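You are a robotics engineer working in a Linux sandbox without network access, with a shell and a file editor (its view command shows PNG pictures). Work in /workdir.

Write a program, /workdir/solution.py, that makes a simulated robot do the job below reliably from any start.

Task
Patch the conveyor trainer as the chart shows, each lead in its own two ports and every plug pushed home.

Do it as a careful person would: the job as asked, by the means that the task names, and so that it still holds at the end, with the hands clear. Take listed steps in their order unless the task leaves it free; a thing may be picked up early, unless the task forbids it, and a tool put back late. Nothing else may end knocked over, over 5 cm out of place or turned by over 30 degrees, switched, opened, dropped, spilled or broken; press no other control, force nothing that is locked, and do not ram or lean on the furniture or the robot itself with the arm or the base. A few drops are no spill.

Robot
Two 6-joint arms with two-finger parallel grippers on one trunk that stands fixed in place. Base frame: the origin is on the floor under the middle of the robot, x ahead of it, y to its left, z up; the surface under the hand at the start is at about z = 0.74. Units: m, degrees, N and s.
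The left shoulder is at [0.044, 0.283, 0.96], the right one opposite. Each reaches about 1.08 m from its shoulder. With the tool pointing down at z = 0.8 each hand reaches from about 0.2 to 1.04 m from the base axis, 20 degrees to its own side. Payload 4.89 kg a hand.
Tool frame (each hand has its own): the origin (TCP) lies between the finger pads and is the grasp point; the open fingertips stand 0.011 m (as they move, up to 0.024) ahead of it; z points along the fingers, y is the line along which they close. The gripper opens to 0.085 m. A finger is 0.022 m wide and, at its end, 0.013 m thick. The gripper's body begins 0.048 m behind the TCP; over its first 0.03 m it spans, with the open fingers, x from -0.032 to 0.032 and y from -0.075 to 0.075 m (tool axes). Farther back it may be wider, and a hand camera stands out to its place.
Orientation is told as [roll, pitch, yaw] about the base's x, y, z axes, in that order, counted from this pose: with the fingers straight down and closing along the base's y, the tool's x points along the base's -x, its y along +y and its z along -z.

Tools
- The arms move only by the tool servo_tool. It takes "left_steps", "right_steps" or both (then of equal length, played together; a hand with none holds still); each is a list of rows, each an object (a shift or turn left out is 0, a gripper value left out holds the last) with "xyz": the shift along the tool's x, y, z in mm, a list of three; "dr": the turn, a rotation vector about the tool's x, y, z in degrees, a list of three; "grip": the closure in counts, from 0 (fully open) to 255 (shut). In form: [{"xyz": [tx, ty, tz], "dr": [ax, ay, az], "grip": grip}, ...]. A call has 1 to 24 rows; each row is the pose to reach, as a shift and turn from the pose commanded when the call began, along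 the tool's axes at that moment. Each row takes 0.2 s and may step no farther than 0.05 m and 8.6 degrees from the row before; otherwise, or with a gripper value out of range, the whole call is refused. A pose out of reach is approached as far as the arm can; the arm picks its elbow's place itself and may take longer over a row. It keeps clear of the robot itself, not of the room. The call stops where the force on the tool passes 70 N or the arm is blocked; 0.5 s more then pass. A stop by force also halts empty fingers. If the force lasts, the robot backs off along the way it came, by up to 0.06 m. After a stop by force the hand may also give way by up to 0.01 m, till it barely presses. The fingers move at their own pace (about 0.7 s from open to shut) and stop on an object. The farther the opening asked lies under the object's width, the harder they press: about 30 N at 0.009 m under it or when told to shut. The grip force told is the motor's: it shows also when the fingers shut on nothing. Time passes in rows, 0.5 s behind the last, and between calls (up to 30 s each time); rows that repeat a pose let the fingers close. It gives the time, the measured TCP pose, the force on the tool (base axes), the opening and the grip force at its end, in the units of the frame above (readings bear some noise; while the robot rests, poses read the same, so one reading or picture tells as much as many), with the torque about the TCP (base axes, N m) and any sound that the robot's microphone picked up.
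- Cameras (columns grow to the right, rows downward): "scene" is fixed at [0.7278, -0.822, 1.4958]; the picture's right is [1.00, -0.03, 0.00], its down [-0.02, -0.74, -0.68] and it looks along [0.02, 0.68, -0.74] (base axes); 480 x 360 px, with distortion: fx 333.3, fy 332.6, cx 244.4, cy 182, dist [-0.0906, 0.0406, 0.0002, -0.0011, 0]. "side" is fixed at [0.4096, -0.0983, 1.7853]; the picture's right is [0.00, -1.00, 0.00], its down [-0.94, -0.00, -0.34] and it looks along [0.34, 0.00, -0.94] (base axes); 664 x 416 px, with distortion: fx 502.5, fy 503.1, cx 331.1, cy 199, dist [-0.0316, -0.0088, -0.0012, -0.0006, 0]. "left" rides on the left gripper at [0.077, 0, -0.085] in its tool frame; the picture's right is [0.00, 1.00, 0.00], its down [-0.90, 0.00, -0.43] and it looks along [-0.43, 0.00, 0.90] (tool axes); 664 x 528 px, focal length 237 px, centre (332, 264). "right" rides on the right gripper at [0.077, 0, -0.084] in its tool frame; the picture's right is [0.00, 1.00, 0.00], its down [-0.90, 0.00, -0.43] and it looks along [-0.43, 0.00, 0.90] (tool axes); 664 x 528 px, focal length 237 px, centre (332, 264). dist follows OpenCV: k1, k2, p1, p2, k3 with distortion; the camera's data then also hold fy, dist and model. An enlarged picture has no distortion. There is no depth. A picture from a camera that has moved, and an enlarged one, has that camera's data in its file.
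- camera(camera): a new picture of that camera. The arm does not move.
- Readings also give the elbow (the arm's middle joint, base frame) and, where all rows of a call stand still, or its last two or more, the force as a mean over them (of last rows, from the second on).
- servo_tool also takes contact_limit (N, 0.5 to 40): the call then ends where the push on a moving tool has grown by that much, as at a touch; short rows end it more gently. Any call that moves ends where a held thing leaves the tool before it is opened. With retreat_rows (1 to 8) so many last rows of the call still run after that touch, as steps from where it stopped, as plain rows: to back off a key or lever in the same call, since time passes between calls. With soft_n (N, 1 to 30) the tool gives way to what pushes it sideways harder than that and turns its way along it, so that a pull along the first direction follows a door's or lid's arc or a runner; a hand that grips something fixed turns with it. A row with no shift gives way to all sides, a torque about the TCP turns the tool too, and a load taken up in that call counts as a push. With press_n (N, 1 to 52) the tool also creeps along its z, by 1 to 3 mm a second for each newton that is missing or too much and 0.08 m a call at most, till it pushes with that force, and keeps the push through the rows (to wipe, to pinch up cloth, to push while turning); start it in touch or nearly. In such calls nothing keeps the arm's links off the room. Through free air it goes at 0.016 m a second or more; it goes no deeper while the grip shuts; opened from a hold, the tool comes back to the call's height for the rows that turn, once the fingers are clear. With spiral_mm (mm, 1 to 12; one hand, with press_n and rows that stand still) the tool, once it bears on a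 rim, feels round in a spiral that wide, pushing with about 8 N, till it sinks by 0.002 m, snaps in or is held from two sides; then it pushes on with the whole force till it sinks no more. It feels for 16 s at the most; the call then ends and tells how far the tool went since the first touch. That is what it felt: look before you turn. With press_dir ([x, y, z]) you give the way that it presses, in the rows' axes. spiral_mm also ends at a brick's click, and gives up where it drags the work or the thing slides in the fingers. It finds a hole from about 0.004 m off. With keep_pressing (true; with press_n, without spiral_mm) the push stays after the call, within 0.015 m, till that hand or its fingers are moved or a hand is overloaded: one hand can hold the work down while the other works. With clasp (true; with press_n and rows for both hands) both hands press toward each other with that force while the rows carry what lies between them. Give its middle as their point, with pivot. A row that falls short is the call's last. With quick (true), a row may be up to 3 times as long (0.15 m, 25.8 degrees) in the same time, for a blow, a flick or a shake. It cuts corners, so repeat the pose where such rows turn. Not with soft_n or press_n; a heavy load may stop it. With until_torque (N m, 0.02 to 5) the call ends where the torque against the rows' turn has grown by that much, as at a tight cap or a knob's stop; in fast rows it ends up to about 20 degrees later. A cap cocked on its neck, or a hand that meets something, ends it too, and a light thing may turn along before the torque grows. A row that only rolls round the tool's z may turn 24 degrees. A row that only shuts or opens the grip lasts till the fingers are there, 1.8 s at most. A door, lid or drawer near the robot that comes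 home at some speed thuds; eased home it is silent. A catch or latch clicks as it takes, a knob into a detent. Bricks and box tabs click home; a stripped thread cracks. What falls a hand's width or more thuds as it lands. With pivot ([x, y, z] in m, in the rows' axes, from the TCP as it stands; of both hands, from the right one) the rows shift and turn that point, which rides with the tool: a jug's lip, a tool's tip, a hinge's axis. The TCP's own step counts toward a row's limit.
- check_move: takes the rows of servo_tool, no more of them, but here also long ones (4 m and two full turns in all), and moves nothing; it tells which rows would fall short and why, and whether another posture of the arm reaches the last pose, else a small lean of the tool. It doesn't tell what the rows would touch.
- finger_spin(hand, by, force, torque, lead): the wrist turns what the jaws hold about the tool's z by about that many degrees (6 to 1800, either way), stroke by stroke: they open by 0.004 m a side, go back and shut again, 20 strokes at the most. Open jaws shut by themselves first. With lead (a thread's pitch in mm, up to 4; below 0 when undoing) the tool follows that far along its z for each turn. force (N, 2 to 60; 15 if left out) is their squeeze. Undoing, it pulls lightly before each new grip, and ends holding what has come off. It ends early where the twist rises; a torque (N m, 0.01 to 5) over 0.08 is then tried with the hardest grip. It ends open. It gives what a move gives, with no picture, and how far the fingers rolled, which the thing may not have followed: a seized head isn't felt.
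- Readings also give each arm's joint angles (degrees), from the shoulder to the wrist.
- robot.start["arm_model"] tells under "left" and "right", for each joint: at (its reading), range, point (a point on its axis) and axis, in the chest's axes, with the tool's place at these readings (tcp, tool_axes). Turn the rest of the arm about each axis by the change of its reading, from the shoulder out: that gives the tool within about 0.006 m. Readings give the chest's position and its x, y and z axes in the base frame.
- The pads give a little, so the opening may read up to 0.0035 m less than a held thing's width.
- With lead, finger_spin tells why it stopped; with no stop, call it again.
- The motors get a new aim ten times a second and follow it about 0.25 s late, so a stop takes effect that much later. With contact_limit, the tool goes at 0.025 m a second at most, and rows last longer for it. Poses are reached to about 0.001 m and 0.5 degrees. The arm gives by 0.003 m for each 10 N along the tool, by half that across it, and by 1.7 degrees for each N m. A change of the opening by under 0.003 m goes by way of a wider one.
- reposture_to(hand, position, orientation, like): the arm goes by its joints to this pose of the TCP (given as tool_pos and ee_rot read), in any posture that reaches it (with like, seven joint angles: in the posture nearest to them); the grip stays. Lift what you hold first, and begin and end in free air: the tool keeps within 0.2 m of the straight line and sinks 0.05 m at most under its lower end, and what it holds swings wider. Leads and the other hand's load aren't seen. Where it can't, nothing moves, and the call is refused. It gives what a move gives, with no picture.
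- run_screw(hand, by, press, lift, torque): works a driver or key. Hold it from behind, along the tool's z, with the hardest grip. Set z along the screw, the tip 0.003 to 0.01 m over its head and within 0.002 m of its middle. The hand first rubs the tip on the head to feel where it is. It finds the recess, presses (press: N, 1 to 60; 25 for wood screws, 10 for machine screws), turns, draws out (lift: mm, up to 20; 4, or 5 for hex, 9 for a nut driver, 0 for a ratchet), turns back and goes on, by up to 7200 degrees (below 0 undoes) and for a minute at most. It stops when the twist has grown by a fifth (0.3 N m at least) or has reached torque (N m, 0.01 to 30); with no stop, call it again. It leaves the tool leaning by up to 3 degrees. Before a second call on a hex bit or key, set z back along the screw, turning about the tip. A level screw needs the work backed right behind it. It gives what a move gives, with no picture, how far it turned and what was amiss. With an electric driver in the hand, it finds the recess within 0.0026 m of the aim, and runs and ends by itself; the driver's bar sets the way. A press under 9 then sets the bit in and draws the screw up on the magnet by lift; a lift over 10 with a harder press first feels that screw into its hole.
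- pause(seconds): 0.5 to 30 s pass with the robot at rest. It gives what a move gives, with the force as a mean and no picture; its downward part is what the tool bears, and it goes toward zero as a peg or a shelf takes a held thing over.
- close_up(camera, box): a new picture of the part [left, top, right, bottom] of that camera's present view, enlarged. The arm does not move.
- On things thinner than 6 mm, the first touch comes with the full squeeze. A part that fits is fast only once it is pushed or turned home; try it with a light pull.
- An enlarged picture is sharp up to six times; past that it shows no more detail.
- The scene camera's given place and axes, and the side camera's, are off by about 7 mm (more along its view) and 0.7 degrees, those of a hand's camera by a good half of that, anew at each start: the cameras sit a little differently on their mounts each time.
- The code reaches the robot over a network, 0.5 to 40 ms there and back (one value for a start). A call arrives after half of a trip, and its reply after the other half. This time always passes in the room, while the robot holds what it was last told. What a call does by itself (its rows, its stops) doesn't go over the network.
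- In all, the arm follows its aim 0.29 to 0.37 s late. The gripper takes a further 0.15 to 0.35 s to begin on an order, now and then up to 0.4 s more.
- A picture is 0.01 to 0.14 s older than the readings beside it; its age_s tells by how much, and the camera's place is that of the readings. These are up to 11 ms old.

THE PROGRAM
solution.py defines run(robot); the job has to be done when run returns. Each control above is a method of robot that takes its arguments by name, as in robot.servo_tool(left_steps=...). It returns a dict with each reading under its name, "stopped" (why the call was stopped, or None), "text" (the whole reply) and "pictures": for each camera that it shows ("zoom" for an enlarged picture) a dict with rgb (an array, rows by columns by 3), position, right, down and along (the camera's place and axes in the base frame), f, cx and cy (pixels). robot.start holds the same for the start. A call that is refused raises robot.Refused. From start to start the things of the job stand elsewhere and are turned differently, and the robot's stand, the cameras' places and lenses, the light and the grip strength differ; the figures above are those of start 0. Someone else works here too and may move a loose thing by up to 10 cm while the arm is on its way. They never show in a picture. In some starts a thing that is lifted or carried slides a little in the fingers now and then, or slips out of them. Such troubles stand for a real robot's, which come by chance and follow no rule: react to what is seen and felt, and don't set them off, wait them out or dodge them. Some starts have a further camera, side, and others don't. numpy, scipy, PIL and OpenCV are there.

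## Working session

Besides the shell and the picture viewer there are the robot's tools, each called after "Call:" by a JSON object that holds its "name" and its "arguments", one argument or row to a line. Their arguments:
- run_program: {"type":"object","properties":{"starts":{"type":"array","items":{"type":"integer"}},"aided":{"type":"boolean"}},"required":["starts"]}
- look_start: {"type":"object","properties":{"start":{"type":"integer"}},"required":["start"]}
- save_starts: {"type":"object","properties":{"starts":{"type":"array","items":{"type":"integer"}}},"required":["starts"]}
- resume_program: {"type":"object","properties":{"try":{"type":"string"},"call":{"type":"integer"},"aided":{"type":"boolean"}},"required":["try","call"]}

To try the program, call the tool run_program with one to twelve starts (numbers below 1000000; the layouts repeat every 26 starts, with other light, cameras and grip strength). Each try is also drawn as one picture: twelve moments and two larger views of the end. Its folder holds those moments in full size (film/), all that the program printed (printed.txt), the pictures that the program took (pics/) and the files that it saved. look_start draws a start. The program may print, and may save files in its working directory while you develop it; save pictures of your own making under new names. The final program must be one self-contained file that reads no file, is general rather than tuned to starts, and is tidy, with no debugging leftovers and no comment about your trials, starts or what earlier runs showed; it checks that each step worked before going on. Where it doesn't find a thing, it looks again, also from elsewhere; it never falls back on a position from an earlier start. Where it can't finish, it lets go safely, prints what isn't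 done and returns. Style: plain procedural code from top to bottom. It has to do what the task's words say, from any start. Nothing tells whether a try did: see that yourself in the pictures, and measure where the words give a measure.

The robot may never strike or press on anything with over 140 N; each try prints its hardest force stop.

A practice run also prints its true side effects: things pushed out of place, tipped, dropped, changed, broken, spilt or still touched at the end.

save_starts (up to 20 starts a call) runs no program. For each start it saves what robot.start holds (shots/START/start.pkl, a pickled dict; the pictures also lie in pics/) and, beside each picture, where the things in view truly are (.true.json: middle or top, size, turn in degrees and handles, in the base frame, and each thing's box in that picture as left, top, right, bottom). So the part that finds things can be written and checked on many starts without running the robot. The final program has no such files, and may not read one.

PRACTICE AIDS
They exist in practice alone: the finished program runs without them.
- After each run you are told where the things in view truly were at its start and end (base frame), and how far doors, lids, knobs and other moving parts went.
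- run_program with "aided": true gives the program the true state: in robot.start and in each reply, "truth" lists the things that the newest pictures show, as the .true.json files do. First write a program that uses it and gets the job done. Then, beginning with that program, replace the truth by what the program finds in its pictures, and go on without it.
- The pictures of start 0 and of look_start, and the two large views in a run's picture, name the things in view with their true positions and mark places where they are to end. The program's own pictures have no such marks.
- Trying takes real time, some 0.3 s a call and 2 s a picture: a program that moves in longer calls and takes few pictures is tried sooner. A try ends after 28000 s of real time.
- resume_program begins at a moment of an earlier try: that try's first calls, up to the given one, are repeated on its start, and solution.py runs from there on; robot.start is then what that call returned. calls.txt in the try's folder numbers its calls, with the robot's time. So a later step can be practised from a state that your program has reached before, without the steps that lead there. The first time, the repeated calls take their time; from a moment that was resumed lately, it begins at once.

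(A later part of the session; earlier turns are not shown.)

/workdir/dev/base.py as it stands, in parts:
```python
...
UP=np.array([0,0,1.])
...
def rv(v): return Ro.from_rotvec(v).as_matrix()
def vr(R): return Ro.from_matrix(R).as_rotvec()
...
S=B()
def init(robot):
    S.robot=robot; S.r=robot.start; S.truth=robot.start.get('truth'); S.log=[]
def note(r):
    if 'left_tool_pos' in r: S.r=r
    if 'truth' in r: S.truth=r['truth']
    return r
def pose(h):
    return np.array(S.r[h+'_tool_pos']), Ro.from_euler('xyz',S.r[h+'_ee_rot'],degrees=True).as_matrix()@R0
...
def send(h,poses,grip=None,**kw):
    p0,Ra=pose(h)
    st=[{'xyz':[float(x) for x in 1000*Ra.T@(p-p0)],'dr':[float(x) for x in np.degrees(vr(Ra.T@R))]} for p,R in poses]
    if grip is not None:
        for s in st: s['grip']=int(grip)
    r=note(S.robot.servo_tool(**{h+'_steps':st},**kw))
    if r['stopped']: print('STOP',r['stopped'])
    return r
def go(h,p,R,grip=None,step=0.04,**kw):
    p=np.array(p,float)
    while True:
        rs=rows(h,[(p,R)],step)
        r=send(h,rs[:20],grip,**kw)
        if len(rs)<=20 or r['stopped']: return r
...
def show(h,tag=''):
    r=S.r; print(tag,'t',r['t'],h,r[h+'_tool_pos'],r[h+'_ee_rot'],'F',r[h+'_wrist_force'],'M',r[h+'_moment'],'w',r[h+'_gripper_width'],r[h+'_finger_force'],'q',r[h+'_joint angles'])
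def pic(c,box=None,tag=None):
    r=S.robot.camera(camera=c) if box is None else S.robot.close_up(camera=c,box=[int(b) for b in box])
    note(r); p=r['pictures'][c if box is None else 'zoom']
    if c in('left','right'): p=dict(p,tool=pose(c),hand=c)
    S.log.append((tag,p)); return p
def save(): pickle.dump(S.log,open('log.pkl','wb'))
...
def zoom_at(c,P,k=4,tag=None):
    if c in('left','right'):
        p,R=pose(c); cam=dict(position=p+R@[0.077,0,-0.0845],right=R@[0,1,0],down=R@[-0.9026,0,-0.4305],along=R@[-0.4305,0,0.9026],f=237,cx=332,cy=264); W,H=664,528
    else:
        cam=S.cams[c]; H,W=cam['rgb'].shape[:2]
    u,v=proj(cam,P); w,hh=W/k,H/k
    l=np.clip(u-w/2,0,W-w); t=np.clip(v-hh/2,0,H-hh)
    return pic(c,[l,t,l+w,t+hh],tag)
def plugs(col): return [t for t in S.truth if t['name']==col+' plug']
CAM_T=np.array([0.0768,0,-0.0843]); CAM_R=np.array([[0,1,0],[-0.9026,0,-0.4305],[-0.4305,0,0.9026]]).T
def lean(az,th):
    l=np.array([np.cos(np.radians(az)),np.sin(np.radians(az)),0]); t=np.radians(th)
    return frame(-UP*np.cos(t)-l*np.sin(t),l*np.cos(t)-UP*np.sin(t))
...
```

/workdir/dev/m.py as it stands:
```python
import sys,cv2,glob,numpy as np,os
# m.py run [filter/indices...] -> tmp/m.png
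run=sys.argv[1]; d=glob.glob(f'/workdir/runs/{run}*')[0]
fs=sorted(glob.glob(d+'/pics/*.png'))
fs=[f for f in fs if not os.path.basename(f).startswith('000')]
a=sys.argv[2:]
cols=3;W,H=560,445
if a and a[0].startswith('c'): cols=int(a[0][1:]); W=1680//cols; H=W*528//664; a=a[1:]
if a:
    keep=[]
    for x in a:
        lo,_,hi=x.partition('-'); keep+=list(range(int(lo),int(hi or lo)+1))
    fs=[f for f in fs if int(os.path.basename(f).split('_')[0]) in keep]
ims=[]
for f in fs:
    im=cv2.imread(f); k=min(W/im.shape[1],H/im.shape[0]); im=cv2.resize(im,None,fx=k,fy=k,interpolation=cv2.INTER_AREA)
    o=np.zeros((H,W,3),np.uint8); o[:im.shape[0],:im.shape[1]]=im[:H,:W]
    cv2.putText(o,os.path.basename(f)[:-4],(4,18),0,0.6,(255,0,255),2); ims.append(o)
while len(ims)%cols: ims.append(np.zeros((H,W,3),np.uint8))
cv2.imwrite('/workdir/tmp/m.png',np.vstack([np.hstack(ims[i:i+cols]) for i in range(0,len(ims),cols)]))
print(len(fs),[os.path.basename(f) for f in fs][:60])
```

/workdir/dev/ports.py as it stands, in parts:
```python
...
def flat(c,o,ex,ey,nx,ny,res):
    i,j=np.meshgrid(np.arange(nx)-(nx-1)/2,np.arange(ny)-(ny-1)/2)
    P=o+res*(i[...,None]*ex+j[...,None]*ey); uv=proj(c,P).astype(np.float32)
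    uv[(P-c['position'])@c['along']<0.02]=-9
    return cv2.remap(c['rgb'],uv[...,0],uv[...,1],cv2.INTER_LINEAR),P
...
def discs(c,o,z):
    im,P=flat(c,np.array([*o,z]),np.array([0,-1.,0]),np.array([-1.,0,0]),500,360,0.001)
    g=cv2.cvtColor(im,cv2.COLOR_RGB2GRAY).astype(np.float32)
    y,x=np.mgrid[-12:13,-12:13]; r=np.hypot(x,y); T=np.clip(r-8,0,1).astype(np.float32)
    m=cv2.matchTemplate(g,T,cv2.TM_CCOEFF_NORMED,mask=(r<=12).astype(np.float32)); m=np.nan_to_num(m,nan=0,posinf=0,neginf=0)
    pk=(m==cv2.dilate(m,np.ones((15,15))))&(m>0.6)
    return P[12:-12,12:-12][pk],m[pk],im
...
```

View /workdir/tmp/m.png

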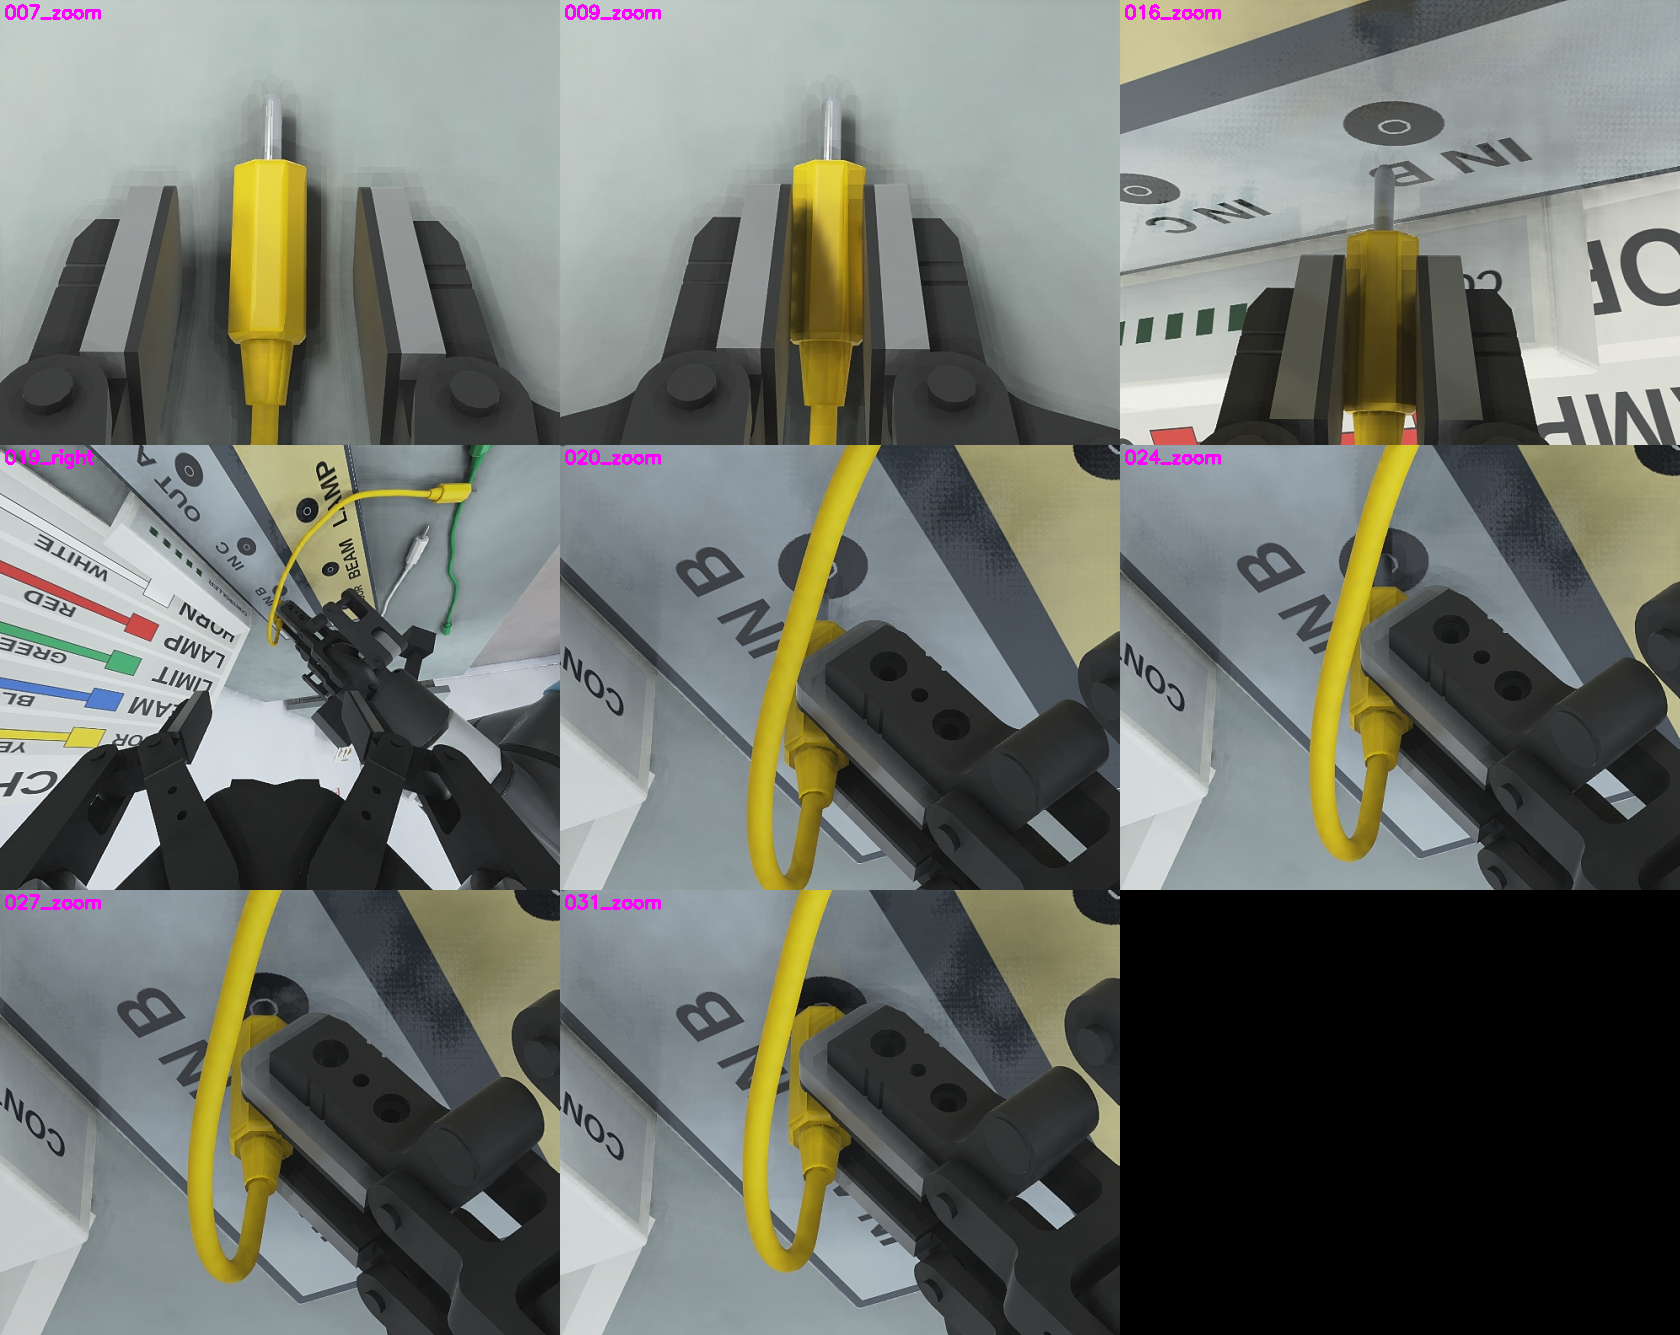

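```bash
cd /workdir; tail -12 runs/007*/calls.txt; cat >> dev/base.py <<'E'
def extra(r): return [l for l in r['text'].split('\n') if not l.startswith(('left_','right_','chest','t:','left joints','right joints'))]
def shift(h,d,n=1,hold=0,**kw):
    p,R=pose(h); d=np.array(d,float)
    return send(h,[(p+d*min(i,n)/n,R) for i in range(1,n+hold+1)],**kw)
E
cat > solution.py <<'E'
import sys; sys.path.insert(0,'/workdir/dev')
from base import *
def run(robot):
    init(robot)
    port=np.array([0.9207,-0.0359,0.7764])
    def st(tag,r):
        r2=note(robot.pause(seconds=0.5)); print(tag,r2['left_tool_pos'],r2['left_wrist_force'],extra(r),[(p['centre'],p['tilt']) for p in plugs('yellow') if p['tilt']<30])
    for i in range(5):
        st('down',shift('left',[0,0,-0.0015]))
    zoom_at('right',port+UP*0.02,6,'side'); zoom_at('left',port+UP*0.02,4,'side')
    for i in range(14):
        st('up',shift('left',[0,0,0.0015]))
    st('out',shift('left',[0,0,0.006]))
    for dx,dy in[(2,0),(-4,0),(2,2),(0,-4),(0,5.5)]:
        st('side',shift('left',[dx/1000,dy/1000,0]))
        p0=pose('left')[0]; R=pose('left')[1]
        r=shift('left',[0,0,0],1,2,press_n=15,press_dir=[float(x) for x in R.T@-UP],spiral_mm=4); st('spiral',r); print(r['t'])
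        go('left',pose('left')[0]*[1,1,0]+[0,0,p0[2]],R); go('left',p0,R); zoom_at('left',port+UP*0.02,4,'side')
    save()
E
```

```text
16 22.4 s camera
17 22.4 s close_up
18 23.3 s servo_tool
19 24.1 s servo_tool
20 24.8 s servo_tool
21 24.9 s close_up
22 25.6 s servo_tool
23 26.6 s servo_tool
24 26.6 s close_up
25 27.5 s servo_tool
26 28.2 s servo_tool
27 28.2 s close_up
```

Call:
{"name": "resume_program", "arguments": {
  "try": "007_start0",
  "call": 27,
  "aided": true
}}

```text
start 0: the program crashed; ended at 28 s after 0 calls; force stops 0; side effects: io yellow lead a is still touched; picture: runs/008_start0/film.png
truly, at the start (base frame, m): yellow lead middle [0.688, 0.159, 0.743]; yellow plug middle [0.69, 0.307, 0.746], turned 180.0 degrees; yellow plug middle [0.686, 0.01, 0.746], turned 180.0 degrees; blue lead middle [0.705, -0.358, 0.743]; blue plug middle [0.708, -0.21, 0.746], turned 179.0 degrees; blue plug middle [0.702, -0.507, 0.746], turned 179.0 degrees; green lead middle [0.724, 0.075, 0.743]; green plug middle [0.717, 0.223, 0.746], turned -176.0 degrees; green plug middle [0.732, -0.074, 0.746], turned -176.0 degrees; red lead middle [0.744, -0.29, 0.743]; red plug middle [0.729, -0.143, 0.746], turned -174.0 degrees; red plug middle [0.758, -0.438, 0.746], turned -174.0 degrees; white lead middle [0.821, 0.151, 0.743]; white plug middle [0.872, 0.291, 0.746], turned 161.0 degrees; white plug middle [0.772, 0.011, 0.746], turned 161.0 degrees
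truly, at the end (base frame, m): yellow lead middle [0.859, -0.078, 0.803]; yellow plug middle [0.921, -0.036, 0.792], turned -30.0 degrees; yellow plug middle [0.749, -0.038, 0.751], turned -168.0 degrees; blue lead middle [0.705, -0.358, 0.743]; blue plug middle [0.708, -0.21, 0.746], turned 179.0 degrees; blue plug middle [0.702, -0.507, 0.746], turned 179.0 degrees; green lead middle [0.728, 0.074, 0.743]; green plug middle [0.717, 0.222, 0.746], turned -178.0 degrees; green plug middle [0.733, -0.073, 0.746], turned 94.0 degrees; red lead middle [0.744, -0.29, 0.743]; red plug middle [0.729, -0.143, 0.746], turned -174.0 degrees; red plug middle [0.758, -0.438, 0.746], turned -174.0 degrees; white lead middle [0.821, 0.151, 0.743]; white plug middle [0.872, 0.291, 0.746], turned 161.0 degrees; white plug middle [0.772, 0.011, 0.746], turned 161.0 degrees; patch chart middle [1.14, -0.159, 0.873], turned -83.0 degrees
Traceback (most recent call last):
  File "solution.py", line 9, in run
    st('down',shift('left',[0,0,-0.0015]))
              ~~~~~^^^^^^^^^^^^^^^^^^^^^^
  File "/workdir/dev/base.py", line 75, in shift
    p,R=pose(h); d=np.array(d,float)
        ~~~~^^^
  File "/workdir/dev/base.py", line 19, in pose
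    return np.array(S.r[h+'_tool_pos']), Ro.from_euler('xyz',S.r[h+'_ee_rot'],degrees=True).as_matrix()@R0
                    ~~~^^^^^^^^^^^^^^^
KeyError: 'left_tool_pos'
```

```bash
cd /workdir; head -22 runs/008*/printed.txt; python3 dev/m.py 008 c4
```

```text
Traceback (most recent call last):
  File "solution.py", line 9, in run
    st('down',shift('left',[0,0,-0.0015]))
              ~~~~~^^^^^^^^^^^^^^^^^^^^^^
  File "/workdir/dev/base.py", line 75, in shift
    p,R=pose(h); d=np.array(d,float)
        ~~~~^^^
  File "/workdir/dev/base.py", line 19, in pose
    return np.array(S.r[h+'_tool_pos']), Ro.from_euler('xyz',S.r[h+'_ee_rot'],degrees=True).as_matrix()@R0
                    ~~~^^^^^^^^^^^^^^^
KeyError: 'left_tool_pos'
1 ['032_zoom.png']
```

View /workdir/tmp/m.png

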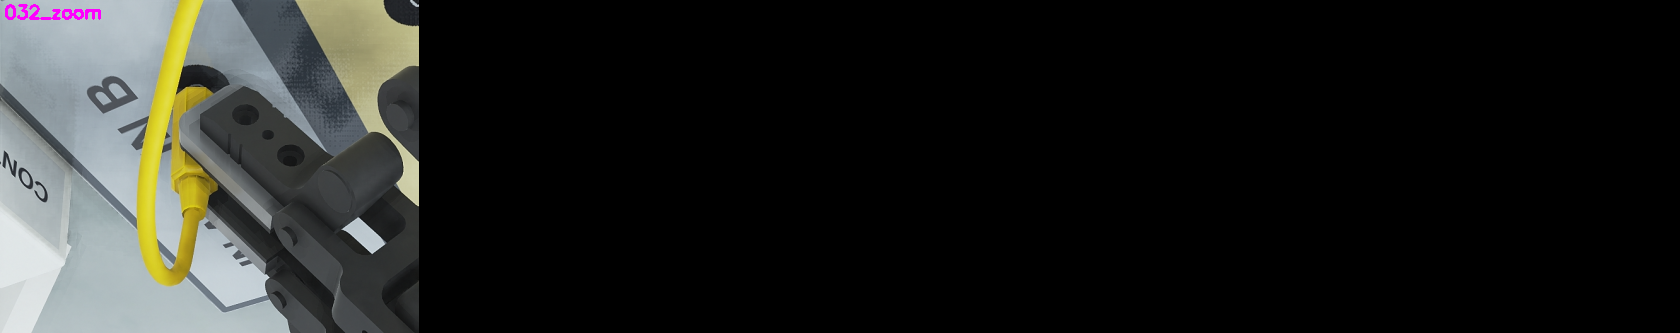

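Call:
{"name": "resume_program", "arguments": {
  "try": "007_start0",
  "call": 26,
  "aided": true
}}

```text
start 0: the program ran to its end; ended at 143 s after 77 calls; force stops 0; side effects: io yellow lead a is still touched; picture: runs/009_start0/film.png
truly, at the start (base frame, m): yellow lead middle [0.688, 0.159, 0.743]; yellow plug middle [0.69, 0.307, 0.746], turned 180.0 degrees; yellow plug middle [0.686, 0.01, 0.746], turned 180.0 degrees; blue lead middle [0.705, -0.358, 0.743]; blue plug middle [0.708, -0.21, 0.746], turned 179.0 degrees; blue plug middle [0.702, -0.507, 0.746], turned 179.0 degrees; green lead middle [0.724, 0.075, 0.743]; green plug middle [0.717, 0.223, 0.746], turned -176.0 degrees; green plug middle [0.732, -0.074, 0.746], turned -176.0 degrees; red lead middle [0.744, -0.29, 0.743]; red plug middle [0.729, -0.143, 0.746], turned -174.0 degrees; red plug middle [0.758, -0.438, 0.746], turned -174.0 degrees; white lead middle [0.821, 0.151, 0.743]; white plug middle [0.872, 0.291, 0.746], turned 161.0 degrees; white plug middle [0.772, 0.011, 0.746], turned 161.0 degrees
truly, at the end (base frame, m): yellow lead middle [0.862, -0.079, 0.807]; yellow plug middle [0.918, -0.039, 0.81], turned -30.0 degrees; yellow plug middle [0.749, -0.038, 0.751], turned -170.0 degrees; blue lead middle [0.705, -0.358, 0.743]; blue plug middle [0.708, -0.21, 0.746], turned 179.0 degrees; blue plug middle [0.702, -0.507, 0.746], turned 179.0 degrees; green lead middle [0.728, 0.074, 0.743]; green plug middle [0.717, 0.222, 0.746], turned -178.0 degrees; green plug middle [0.733, -0.073, 0.746], turned 92.0 degrees; red lead middle [0.744, -0.29, 0.743]; red plug middle [0.729, -0.143, 0.746], turned -174.0 degrees; red plug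 middle [0.758, -0.438, 0.746], turned -174.0 degrees; white lead middle [0.821, 0.151, 0.743]; white plug middle [0.872, 0.291, 0.746], turned 161.0 degrees; white plug middle [0.772, 0.011, 0.746], turned 161.0 degrees; patch chart middle [1.14, -0.159, 0.873], turned -83.0 degrees
8], 2)]
up [0.9045, -0.0278, 0.8064] [6.2, 7.9, -6.1] [] [([0.921, -0.036, 0.788], 2)]
up [0.9053, -0.0272, 0.8073] [8.7, 6.5, -9.8] [] [([0.921, -0.036, 0.788], 2)]
up [0.9052, -0.0276, 0.8075] [7.3, 4.3, -9.5] [] [([0.921, -0.036, 0.789], 2)]
up [0.9039, -0.0281, 0.8094] [6.9, 4.6, -8.5] [] [([0.921, -0.036, 0.791], 2)]
up [0.9045, -0.0279, 0.8162] [4.5, 5.9, -1.8] ['heard: pop'] [([0.92, -0.037, 0.798], 2)]
out [0.9022, -0.0308, 0.8238] [0.6, -0.2, -0.6] [] [([0.918, -0.04, 0.805], 1)]
side [0.905, -0.0304, 0.8244] [-0.9, 0.0, -0.3] [] [([0.92, -0.04, 0.805], 1)]
STOP stopped in row 3 (left hand): it sank and bears again, or is held from two sides; the commanded pose is now the measured one
spiral [0.9042, -0.0256, 0.8036] [0.8, 0.2, 1.0] ['the left tool went since the first touch: [0.0005, 0.0045, -0.0143]', 'heard: snap', 'stopped in row 3 (left hand): it sank and bears again, or is held from two sides; the commanded pose is now the measured one'] [([0.921, -0.035, 0.788], 1)]
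72.7
side [0.9019, -0.0301, 0.826] [0.4, 0.3, 0.4] [] [([0.917, -0.04, 0.808], 1)]
STOP stopped in row 3 (left hand): it sank and bears again, or is held from two sides; the commanded pose is now the measured one
spiral [0.9055, -0.0264, 0.8046] [0.6, -0.5, 0.3] ['the left tool went since the first touch: [0.0036, 0.0038, -0.0144]', 'heard: snap', 'stopped in row 3 (left hand): it sank and bears again, or is held from two sides; the commanded pose is now the measured one'] [([0.921, -0.036, 0.788], 1)]
84.2
side [0.9032, -0.0285, 0.8265] [0.0, 0.8, -0.1] [] [([0.919, -0.038, 0.808], 1)]
STOP stopped in row 3 (left hand): it sank and bears again, or is held from two sides; the commanded pose is now the measured one
spiral [0.9056, -0.0256, 0.8051] [0.8, 0.4, 0.4] ['the left tool went since the first touch: [0.0012, 0.0031, -0.0137]', 'heard: snap', 'stopped in row 3 (left hand): it sank and bears again, or is held from two sides; the commanded pose is now the measured one'] [([0.92, -0.035, 0.788], 3)]
95.8
side [0.9031, -0.0342, 0.8273] [0.9, -0.1, -0.4] [] [([0.919, -0.043, 0.808], 2)]
spiral [0.9045, -0.0326, 0.8183] [0.1, 3.9, 6.9] ['the left tool went since the first touch: [0.0002, 0.0003, -0.0011]'] [([0.918, -0.042, 0.801], 11)]
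117.9
side [0.9019, -0.0292, 0.8271] [0.2, -0.3, -0.1] [] [([0.917, -0.038, 0.811], 12)]
spiral [0.9042, -0.0275, 0.8168] [-3.4, -0.4, 8.6] ['the left tool went since the first touch: [0.0011, 0.0014, -0.0016]'] [([0.917, -0.036, 0.8], 21)]
140.1
```

```bash
cd /workdir; cat runs/009*/printed.txt; python3 dev/m.py 009 c4
```

```text
down [0.9037, -0.0268, 0.8091] [1.4, 8.8, 11.3] [] [([0.921, -0.036, 0.791], 1)]
down [0.9047, -0.027, 0.8063] [5.7, 5.9, 8.3] [] [([0.921, -0.036, 0.789], 1)]
down [0.9043, -0.0272, 0.8059] [4.2, 5.9, 9.6] [] [([0.921, -0.036, 0.788], 1)]
down [0.9041, -0.0273, 0.8059] [5.3, 7.7, 10.0] [] [([0.921, -0.036, 0.788], 1)]
down [0.904, -0.0273, 0.8058] [6.1, 7.8, 14.2] [] [([0.921, -0.036, 0.788], 1)]
up [0.9041, -0.0273, 0.8059] [6.4, 8.4, 12.5] [] [([0.921, -0.036, 0.788], 1)]
up [0.9041, -0.0274, 0.8059] [6.8, 7.4, 9.0] [] [([0.921, -0.036, 0.788], 1)]
up [0.9042, -0.0274, 0.806] [6.2, 7.3, 6.5] [] [([0.921, -0.036, 0.788], 1)]
up [0.9042, -0.0275, 0.806] [6.5, 8.6, 5.3] [] [([0.921, -0.036, 0.788], 2)]
up [0.9043, -0.0275, 0.806] [7.3, 8.4, 3.6] [] [([0.921, -0.036, 0.788], 2)]
up [0.9043, -0.0275, 0.8061] [8.4, 6.9, -0.1] [] [([0.921, -0.036, 0.788], 2)]
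up [0.9043, -0.0276, 0.8061] [7.0, 7.3, -0.4] [] [([0.921, -0.036, 0.788], 2)]
up [0.9043, -0.0277, 0.8063] [8.0, 7.8, -4.0] [] [([0.921, -0.036, 0.788], 2)]
up [0.9044, -0.0277, 0.8064] [5.8, 7.7, -5.7] [] [([0.921, -0.036, 0.788], 2)]
up [0.9045, -0.0278, 0.8064] [6.2, 7.9, -6.1] [] [([0.921, -0.036, 0.788], 2)]
up [0.9053, -0.0272, 0.8073] [8.7, 6.5, -9.8] [] [([0.921, -0.036, 0.788], 2)]
up [0.9052, -0.0276, 0.8075] [7.3, 4.3, -9.5] [] [([0.921, -0.036, 0.789], 2)]
up [0.9039, -0.0281, 0.8094] [6.9, 4.6, -8.5] [] [([0.921, -0.036, 0.791], 2)]
up [0.9045, -0.0279, 0.8162] [4.5, 5.9, -1.8] ['heard: pop'] [([0.92, -0.037, 0.798], 2)]
out [0.9022, -0.0308, 0.8238] [0.6, -0.2, -0.6] [] [([0.918, -0.04, 0.805], 1)]
side [0.905, -0.0304, 0.8244] [-0.9, 0.0, -0.3] [] [([0.92, -0.04, 0.805], 1)]
STOP stopped in row 3 (left hand): it sank and bears again, or is held from two sides; the commanded pose is now the measured one
spiral [0.9042, -0.0256, 0.8036] [0.8, 0.2, 1.0] ['the left tool went since the first touch: [0.0005, 0.0045, -0.0143]', 'heard: snap', 'stopped in row 3 (left hand): it sank and bears again, or is held from two sides; the commanded pose is now the measured one'] [([0.921, -0.035, 0.788], 1)]
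72.7
side [0.9019, -0.0301, 0.826] [0.4, 0.3, 0.4] [] [([0.917, -0.04, 0.808], 1)]
STOP stopped in row 3 (left hand): it sank and bears again, or is held from two sides; the commanded pose is now the measured one
spiral [0.9055, -0.0264, 0.8046] [0.6, -0.5, 0.3] ['the left tool went since the first touch: [0.0036, 0.0038, -0.0144]', 'heard: snap', 'stopped in row 3 (left hand): it sank and bears again, or is held from two sides; the commanded pose is now the measured one'] [([0.921, -0.036, 0.788], 1)]
84.2
side [0.9032, -0.0285, 0.8265] [0.0, 0.8, -0.1] [] [([0.919, -0.038, 0.808], 1)]
STOP stopped in row 3 (left hand): it sank and bears again, or is held from two sides; the commanded pose is now the measured one
spiral [0.9056, -0.0256, 0.8051] [0.8, 0.4, 0.4] ['the left tool went since the first touch: [0.0012, 0.0031, -0.0137]', 'heard: snap', 'stopped in row 3 (left hand): it sank and bears again, or is held from two sides; the commanded pose is now the measured one'] [([0.92, -0.035, 0.788], 3)]
95.8
side [0.9031, -0.0342, 0.8273] [0.9, -0.1, -0.4] [] [([0.919, -0.043, 0.808], 2)]
spiral [0.9045, -0.0326, 0.8183] [0.1, 3.9, 6.9] ['the left tool went since the first touch: [0.0002, 0.0003, -0.0011]'] [([0.918, -0.042, 0.801], 11)]
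117.9
side [0.9019, -0.0292, 0.8271] [0.2, -0.3, -0.1] [] [([0.917, -0.038, 0.811], 12)]
spiral [0.9042, -0.0275, 0.8168] [-3.4, -0.4, 8.6] ['the left tool went since the first touch: [0.0011, 0.0014, -0.0016]'] [([0.917, -0.036, 0.8], 21)]
140.1
7 ['043_zoom.png', '044_zoom.png', '088_zoom.png', '096_zoom.png', '104_zoom.png', '112_zoom.png', '120_zoom.png']
```

View /workdir/tmp/m.png

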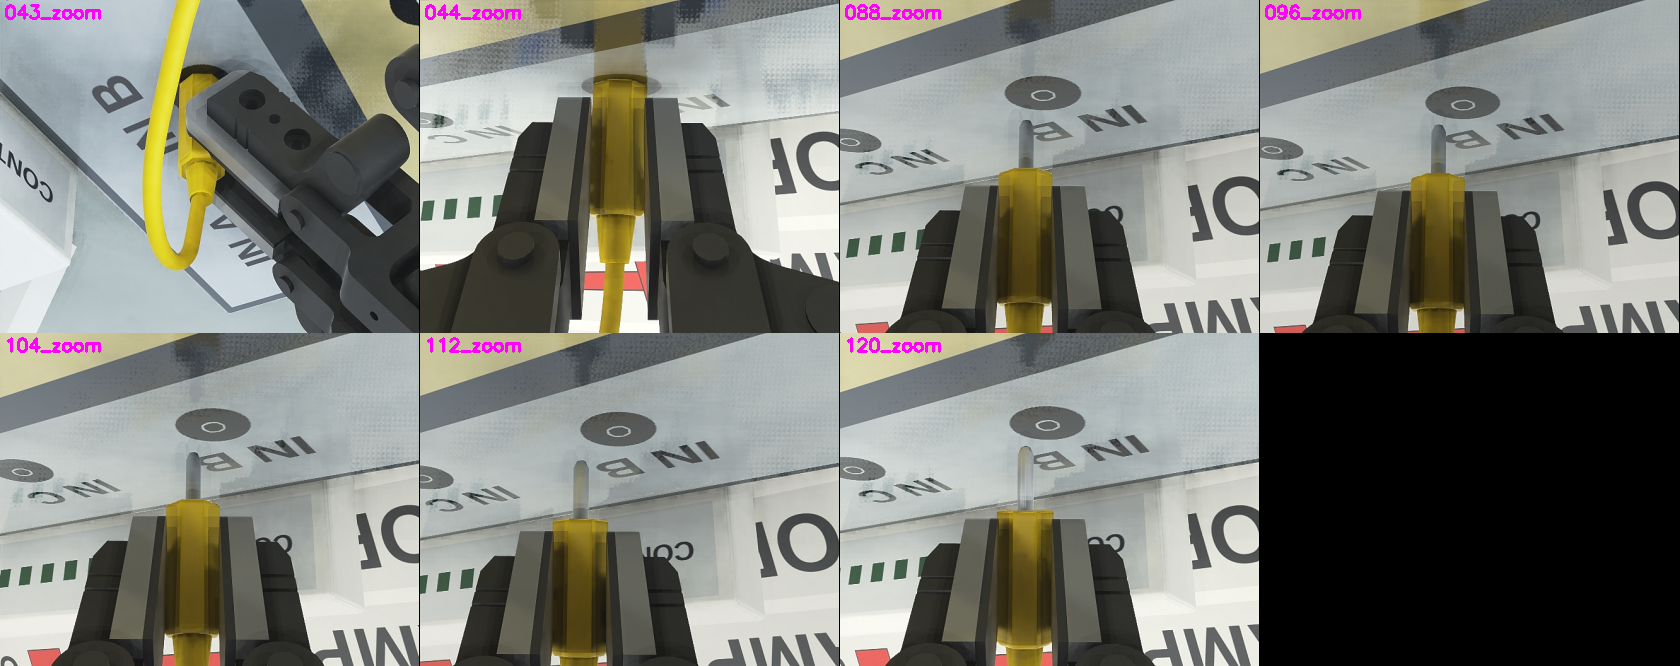

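```bash
cd /workdir/dev; cat > boxes.py <<'E'
from ports import *
lat=np.array([[(i-.5)*0.062,(2-j)*0.064] for i in (0,1) for j in range(5)])
def proj2(c,P):
    d=np.asarray(P)-c['position']; z=d@c['along']; x=(d@c['right'])/z; y=(d@c['down'])/z
    if 'dist' in c:
        k1,k2,p1,p2,k3=c['dist']; r=x*x+y*y; s=1+k1*r+k2*r*r
        x,y=x*s,y*s
    return np.stack([c['cx']+c['f']*x,c['cy']+c.get('fy',c['f'])*y],-1)
import ports; ports.proj=proj2
for s in range(26):
    d=pickle.load(open(f'../shots/{s}/start.pkl','rb')); out=[]
    for cn in ('side','scene','left','right'):
        P,m,im=discs(d['pictures'][cn],[0.87,-0.03],0.776); P=P[:,:2]; best=(0,)
        for yaw in range(-30,31):
            L=lat@rv(UP*np.radians(yaw))[:2,:2].T
            for p in P:
                for l in L:
                    D=np.linalg.norm((L-l+p)[:,None]-P[None],axis=2).min(1); sc=np.clip(1-D/0.012,0,1).sum()
                    if sc>best[0]: best=(round(sc,1),(p-l).round(3),yaw)
        if best[0]>5: out.append(f'{cn} {best[0]} {best[1]} {best[2]}')
    print(s,' | '.join(out))
E
python3 boxes.py
```

```text
0 side 9.8 [ 0.889 -0.092] 0 | scene 9.3 [ 0.889 -0.103] -1 | left 5.8 [ 0.887 -0.232] 0 | right 6.2 [ 0.878 -0.116] 0
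1 side 9.7 [ 0.838 -0.042] 0 | scene 8.8 [ 0.848 -0.032] 0 | left 5.5 [ 0.842 -0.054] 1 | right 5.7 [ 0.836 -0.18 ] 0
2 side 9.3 [ 0.837 -0.099] -1 | scene 9.5 [ 0.841 -0.108] 0 | right 8.2 [ 0.834 -0.098] 0
3 side 7.7 [0.889 0.098] 0 | scene 7.0 [0.896 0.027] 0
4 side 9.3 [0.843 0.013] 0 | scene 9.5 [ 0.834 -0.002] 0 | left 5.6 [0.826 0.003] 0 | right 8.1 [ 0.844 -0.005] 0
5 side 9.5 [ 0.839 -0.102] 0 | scene 8.9 [ 0.847 -0.118] 0 | left 6.8 [ 0.84  -0.096] 0 | right 6.6 [ 0.836 -0.1  ] 0
6 side 9.6 [ 0.896 -0.098] 0 | scene 9.3 [ 0.886 -0.11 ] 0 | right 6.3 [ 0.888 -0.109] 0
7 side 9.3 [ 0.839 -0.006] 0 | scene 9.4 [0.852 0.008] 0 | left 7.3 [0.832 0.008] 0 | right 7.5 [0.838 0.004] 0
8 side 9.2 [0.852 0.002] 0 | scene 7.6 [ 0.827 -0.043] -1 | right 7.9 [0.836 0.002] 0
9 side 7.3 [ 0.824 -0.024] 0 | scene 9.2 [ 0.861 -0.011] 1 | left 5.6 [ 0.834 -0.002] 0 | right 6.5 [ 0.834 -0.006] 0
10 side 9.6 [ 0.832 -0.058] 0 | scene 9.3 [ 0.845 -0.073] 0 | right 5.3 [ 0.841 -0.053] 0
11 side 9.9 [ 0.85  -0.004] 0 | scene 8.4 [0.85  0.012] 0 | right 5.6 [ 0.83  -0.001] 0
12 side 9.5 [ 0.838 -0.003] 0 | scene 7.9 [0.863 0.024] 0 | right 8.2 [ 0.84  -0.003] 0
13 side 7.7 [0.858 0.032] 0 | scene 7.5 [0.844 0.108] 0
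14 side 8.7 [ 0.839 -0.044] 0 | scene 9.6 [ 0.85  -0.052] 0 | left 6.3 [ 0.838 -0.046] 0 | right 8.8 [ 0.84  -0.048] 0
15 side 8.9 [ 0.826 -0.005] 0 | scene 9.2 [0.848 0.013] 0 | left 9.3 [ 0.838 -0.006] 0 | right 7.6 [ 0.828 -0.005] 0
16 side 9.3 [ 0.84  -0.096] 0 | scene 8.0 [ 0.84  -0.086] 0 | right 5.3 [ 0.836 -0.104] 0
17 side 9.5 [ 0.841 -0.002] 0 | scene 7.4 [0.838 0.022] 0 | left 7.4 [ 0.841 -0.004] 0 | right 5.8 [ 0.84  -0.004] 0
18 side 9.3 [0.841 0.006] 0 | scene 6.4 [ 0.888 -0.038] 1 | left 6.3 [0.84  0.003] 0
19 side 7.5 [0.85 0.09] 0 | scene 7.8 [0.84  0.034] 0 | right 6.5 [0.838 0.032] 0
20 side 9.4 [ 0.885 -0.11 ] -1 | scene 7.1 [ 0.874 -0.141] 1 | left 5.1 [ 0.881 -0.089] 1 | right 5.8 [ 0.887 -0.1  ] 0
21 side 9.3 [ 0.84  -0.107] -1 | scene 9.0 [ 0.835 -0.081] 1 | left 5.4 [ 0.842 -0.11 ] 0 | right 9.0 [ 0.841 -0.096] 0
22 side 9.8 [ 0.846 -0.005] 0 | scene 5.7 [ 0.82  -0.042] 0 | left 6.6 [ 0.83 -0.01] 0
23 side 9.8 [0.836 0.006] 0 | scene 9.3 [ 0.828 -0.008] 0 | left 6.7 [0.844 0.002] 0 | right 6.0 [ 0.832 -0.007] 0
24 side 9.5 [ 0.892 -0.106] 0 | scene 9.1 [ 0.896 -0.077] -1 | right 7.0 [ 0.882 -0.1  ] 0
25 side 9.7 [0.832 0.048] 0 | scene 8.4 [0.844 0.034] 0 | left 5.6 [0.843 0.047] 0
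```

```bash
cd /workdir; cat > solution.py <<'E'
import sys; sys.path.insert(0,'/workdir/dev')
from base import *
def run(robot):
    init(robot); S.cams=robot.start['pictures']
    h='left'; cp,cR=pose(h); rng=np.random.default_rng(0)
    def cgo(p,R):
        nonlocal cp,cR
        w=vr(R@cR.T); n=int(np.ceil(max(np.linalg.norm(p-cp)/0.04,np.degrees(np.linalg.norm(w))/7.5,1)))
        st=[{'xyz':[float(x) for x in 1000*cR.T@(p-cp)*i/n],'dr':[float(x) for x in np.degrees(cR.T@w*i/n)]} for i in range(1,n+1)]
        note(robot.servo_tool(left_steps=st)); cp,cR=p,R
    def rep():
        p,R=pose(h); c=pic('left',[300,240,364,288]); Rc=np.column_stack([c['right'],c['down'],c['along']])@CAM_R.T
        print((1000*(p-cp)).round(1),np.degrees(vr(R@cR.T)).round(2),'| cam',(1000*(c['position']-cR@CAM_T-cp)).round(1),np.degrees(vr(Rc@cR.T)).round(2))
    for i in range(8):
        cgo(np.array([0.72,0.15,0.92])+rng.uniform(-.05,.05,3),lean(rng.uniform(130,200),rng.uniform(-10,40))); rep()
        note(robot.pause(seconds=0.7)); rep()
    for i in range(6):
        cgo(cp+rng.uniform(-.003,.003,3),cR); rep()
    go('left',[0.70,0.05,0.90],lean(180,0),grip=190); 
    go('right',[0.62,-0.22,0.97],lean(270,60)); show('right'); show('left'); zoom_at('right',[0.68,0.05,1.0],1.3)
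    go('left',[0.70,0.05,0.90],lean(270,0)); show('left'); zoom_at('right',[0.68,0.05,1.0],1.3)
    save()
E
```

```text
(no output)
```

Call:
{"name": "run_program", "arguments": {
  "starts": [1],
  "aided": true
}}

```text
start 1: the program ran to its end; ended at 36 s after 49 calls; force stops 0; side effects: none; picture: runs/010_start1/film.png
truly, at the start (base frame, m): yellow lead middle [0.633, 0.137, 0.743]; yellow plug middle [0.645, 0.285, 0.746], turned 175.0 degrees; yellow plug middle [0.62, -0.011, 0.746], turned 175.0 degrees; blue lead middle [0.611, -0.256, 0.743]; blue plug middle [0.604, -0.107, 0.746], turned -177.0 degrees; blue plug middle [0.617, -0.404, 0.746], turned -177.0 degrees; green lead middle [0.65, 0.068, 0.743]; green plug middle [0.652, 0.217, 0.746], turned 180.0 degrees; green plug middle [0.648, -0.08, 0.746], turned 180.0 degrees; red lead middle [0.748, -0.312, 0.743]; red plug middle [0.701, -0.172, 0.746], turned -161.0 degrees; red plug middle [0.796, -0.453, 0.746], turned -161.0 degrees; white lead middle [0.698, 0.196, 0.743]; white plug middle [0.68, 0.344, 0.746], turned -172.0 degrees; white plug middle [0.717, 0.049, 0.746], turned -172.0 degrees
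truly, at the end (base frame, m): yellow lead middle [0.633, 0.137, 0.743]; yellow plug middle [0.645, 0.285, 0.746], turned 175.0 degrees; yellow plug middle [0.62, -0.011, 0.746], turned 175.0 degrees; blue lead middle [0.611, -0.256, 0.743]; blue plug middle [0.604, -0.107, 0.746], turned -177.0 degrees; blue plug middle [0.617, -0.404, 0.746], turned -177.0 degrees; green lead middle [0.65, 0.068, 0.743]; green plug middle [0.652, 0.217, 0.746], turned 180.0 degrees; green plug middle [0.648, -0.08, 0.746], turned 180.0 degrees; red lead middle [0.748, -0.312, 0.743]; red plug middle [0.701, -0.172, 0.746], turned -161.0 degrees; red plug middle [0.796, -0.453, 0.746], turned -161.0 degrees; white lead middle [0.698, 0.196, 0.743]; white plug middle [0.68, 0.344, 0.746], turned -172.0 degrees; white plug middle [0.717, 0.049, 0.746], turned -172.0 degrees; patch chart middle [1.085, 0.026, 0.873], turned -81.0 degrees
[ 0.1  1.7 -0.9] [ 0.12  0.11 -0.16] | cam [-0.5  1.2 -0.8] [ 0.16  0.05 -0.08]
[ 0.1  1.7 -1. ] [-0.03 -0.02 -0.26] | cam [-0.7  2.3 -1. ] [ 0.07 -0.02 -0.03]
[ 0.4  0.3 -0.3] [-0.3   0.12 -0.29] | cam [-0.1  2.2 -0.3] [-0.26  0.05 -0.11]
[ 0.5  0.5 -0.3] [-0.15  0.09 -0.07] | cam [-0.   2.3 -0.4] [-0.2   0.01 -0.12]
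[-1.8 -0.3 -0.9] [ 0.05 -0.08  0.09] | cam [-1.9 -0.1 -0.5] [-0.08 -0.1   0.11]
[-1.9  0.4 -0.3] [ 0.05 -0.08  0.09] | cam [-1.1  0.2 -1.3] [-0.09 -0.21  0.12]
[1.4 0.2 0.1] [-0.03 -0.06 -0.08] | cam [-1.1 -0.1 -0.9] [ 0.11 -0.01 -0.09]
[ 1.6 -0.   0.1] [ 0.1  -0.02 -0.06] | cam [-0.8 -0.3 -0.8] [ 0.24  0.05 -0.13]
[-1.8  0.7  0.7] [ 0.07 -0.24 -0.07] | cam [-2.5  1.4 -0.8] [ 0.12 -0.16 -0.01]
[-1.8  0.7  0.7] [ 0.07 -0.24 -0.17] | cam [-2.7  1.7  0.5] [ 0.05 -0.27 -0.2 ]
[0.5 0.1 3.3] [-0.08  0.23  0.07] | cam [-1.3 -0.2  2.7] [-0.18  0.24 -0.11]
[ 0.4 -0.   3. ] [0.01 0.22 0.11] | cam [-1.4 -0.6  2.3] [-0.09  0.22 -0.07]
[ 3.2 -1.1  0.8] [ 0.   -0.13  0.1 ] | cam [ 0.5 -1.  -0. ] [0.03 0.04 0.13]
[ 3.2 -0.9  0.9] [ 0.   -0.13  0.1 ] | cam [ 0.5 -0.6 -0. ] [0.04 0.03 0.07]
[-0.7 -0.6  1.9] [ 0.08 -0.3  -0.18] | cam [-2.1  0.7  1.5] [ 0.05 -0.2  -0.16]
[-0.7 -0.6  1.7] [ 0.15 -0.18 -0.17] | cam [-1.6  0.2  0.1] [ 0.15 -0.13 -0.13]
[0.2 1.9 0.4] [ 0.15 -0.18 -0.17] | cam [-1.7  0.6 -0.3] [ 0.07 -0.23 -0.3 ]
[0.8 0.8 1.1] [ 0.15 -0.18 -0.17] | cam [-1.5  0.9 -0.5] [ 0.22 -0.05 -0.23]
[-0.8  0.4  1.8] [ 0.06 -0.2  -0.18] | cam [-1.1  1.   0.4] [ 0.11 -0.18 -0.25]
[-0.1  0.6  0.8] [ 0.06 -0.2  -0.18] | cam [-1.6  1.3 -0.1] [ 0.02 -0.24 -0.18]
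[-0.3  0.4  0.9] [ 0.15 -0.18 -0.17] | cam [-0.7  0.7 -0.3] [ 0.08 -0.17 -0.18]
[-0.  -1.2  1.7] [ 0.06 -0.2  -0.18] | cam [-0.4 -0.5 -1.4] [ 0.07 -0.14 -0.21]
 t 32.8 right [0.6175, -0.2196, 0.9688] [-0.2, -59.9, 90.3] F [1.2, -0.3, 0.3] M [0.02, 0.01, -0.04] w 0.0852 0.2 q [-14.9, 18.3, 0.0, 108.0, 102.4, 33.2, -118.1]
 t 32.8 left [0.7003, 0.0525, 0.8966] [-0.2, 0.1, 0.2] F [0.6, -0.1, 0.6] M [-0.02, 0.01, 0.01] w 0.0216 0.0 q [19.3, 38.6, 0.0, 74.5, 113.0, 89.8, 19.5]
 t 35.9 left [0.7001, 0.049, 0.9015] [0.1, 0.0, 90.0] F [0.0, -0.3, 0.5] M [0.0, 0.01, -0.01] w 0.0216 0.1 q [19.7, 38.7, 0.0, 73.5, 112.1, 90.1, 109.8]
```

```bash
cd /workdir; cat runs/010*/printed.txt | head -24; cat > tmp/g.py <<'E'
import sys; sys.path.insert(0,'/workdir/dev')
from ports import *
L=pickle.load(open('/workdir/runs/010_start1/log.pkl','rb'))[-2:]
out=[]
for t,c in L:
    im,P=flat(c,np.array([0.70,0.05,1.0]),np.array([1.,0,0]),np.array([0,0,-1.]),500,600,0.0005)
    im=np.ascontiguousarray(im[...,::-1])
    for k in range(-12,13,2):
        cv2.line(im,(250+k*20,0),(250+k*20,599),(0,200,255) if k else (0,0,255),1)
    for k in range(-4,26,2):
        cv2.line(im,(0,500-k*20),(499,500-k*20),(0,200,255) if k else (0,0,255),1); cv2.putText(im,str(k),(2,498-k*20),0,0.4,(255,0,0))
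    out.append(im)
cv2.imwrite('/workdir/tmp/m.png',np.hstack(out))
E
python3 tmp/g.py
```

```text
[ 0.1  1.7 -0.9] [ 0.12  0.11 -0.16] | cam [-0.5  1.2 -0.8] [ 0.16  0.05 -0.08]
[ 0.1  1.7 -1. ] [-0.03 -0.02 -0.26] | cam [-0.7  2.3 -1. ] [ 0.07 -0.02 -0.03]
[ 0.4  0.3 -0.3] [-0.3   0.12 -0.29] | cam [-0.1  2.2 -0.3] [-0.26  0.05 -0.11]
[ 0.5  0.5 -0.3] [-0.15  0.09 -0.07] | cam [-0.   2.3 -0.4] [-0.2   0.01 -0.12]
[-1.8 -0.3 -0.9] [ 0.05 -0.08  0.09] | cam [-1.9 -0.1 -0.5] [-0.08 -0.1   0.11]
[-1.9  0.4 -0.3] [ 0.05 -0.08  0.09] | cam [-1.1  0.2 -1.3] [-0.09 -0.21  0.12]
[1.4 0.2 0.1] [-0.03 -0.06 -0.08] | cam [-1.1 -0.1 -0.9] [ 0.11 -0.01 -0.09]
[ 1.6 -0.   0.1] [ 0.1  -0.02 -0.06] | cam [-0.8 -0.3 -0.8] [ 0.24  0.05 -0.13]
[-1.8  0.7  0.7] [ 0.07 -0.24 -0.07] | cam [-2.5  1.4 -0.8] [ 0.12 -0.16 -0.01]
[-1.8  0.7  0.7] [ 0.07 -0.24 -0.17] | cam [-2.7  1.7  0.5] [ 0.05 -0.27 -0.2 ]
[0.5 0.1 3.3] [-0.08  0.23  0.07] | cam [-1.3 -0.2  2.7] [-0.18  0.24 -0.11]
[ 0.4 -0.   3. ] [0.01 0.22 0.11] | cam [-1.4 -0.6  2.3] [-0.09  0.22 -0.07]
[ 3.2 -1.1  0.8] [ 0.   -0.13  0.1 ] | cam [ 0.5 -1.  -0. ] [0.03 0.04 0.13]
[ 3.2 -0.9  0.9] [ 0.   -0.13  0.1 ] | cam [ 0.5 -0.6 -0. ] [0.04 0.03 0.07]
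[-0.7 -0.6  1.9] [ 0.08 -0.3  -0.18] | cam [-2.1  0.7  1.5] [ 0.05 -0.2  -0.16]
[-0.7 -0.6  1.7] [ 0.15 -0.18 -0.17] | cam [-1.6  0.2  0.1] [ 0.15 -0.13 -0.13]
[0.2 1.9 0.4] [ 0.15 -0.18 -0.17] | cam [-1.7  0.6 -0.3] [ 0.07 -0.23 -0.3 ]
[0.8 0.8 1.1] [ 0.15 -0.18 -0.17] | cam [-1.5  0.9 -0.5] [ 0.22 -0.05 -0.23]
[-0.8  0.4  1.8] [ 0.06 -0.2  -0.18] | cam [-1.1  1.   0.4] [ 0.11 -0.18 -0.25]
[-0.1  0.6  0.8] [ 0.06 -0.2  -0.18] | cam [-1.6  1.3 -0.1] [ 0.02 -0.24 -0.18]
[-0.3  0.4  0.9] [ 0.15 -0.18 -0.17] | cam [-0.7  0.7 -0.3] [ 0.08 -0.17 -0.18]
[-0.  -1.2  1.7] [ 0.06 -0.2  -0.18] | cam [-0.4 -0.5 -1.4] [ 0.07 -0.14 -0.21]
 t 32.8 right [0.6175, -0.2196, 0.9688] [-0.2, -59.9, 90.3] F [1.2, -0.3, 0.3] M [0.02, 0.01, -0.04] w 0.0852 0.2 q [-14.9, 18.3, 0.0, 108.0, 102.4, 33.2, -118.1]
 t 32.8 left [0.7003, 0.0525, 0.8966] [-0.2, 0.1, 0.2] F [0.6, -0.1, 0.6] M [-0.02, 0.01, 0.01] w 0.0216 0.0 q [19.3, 38.6, 0.0, 74.5, 113.0, 89.8, 19.5]
```

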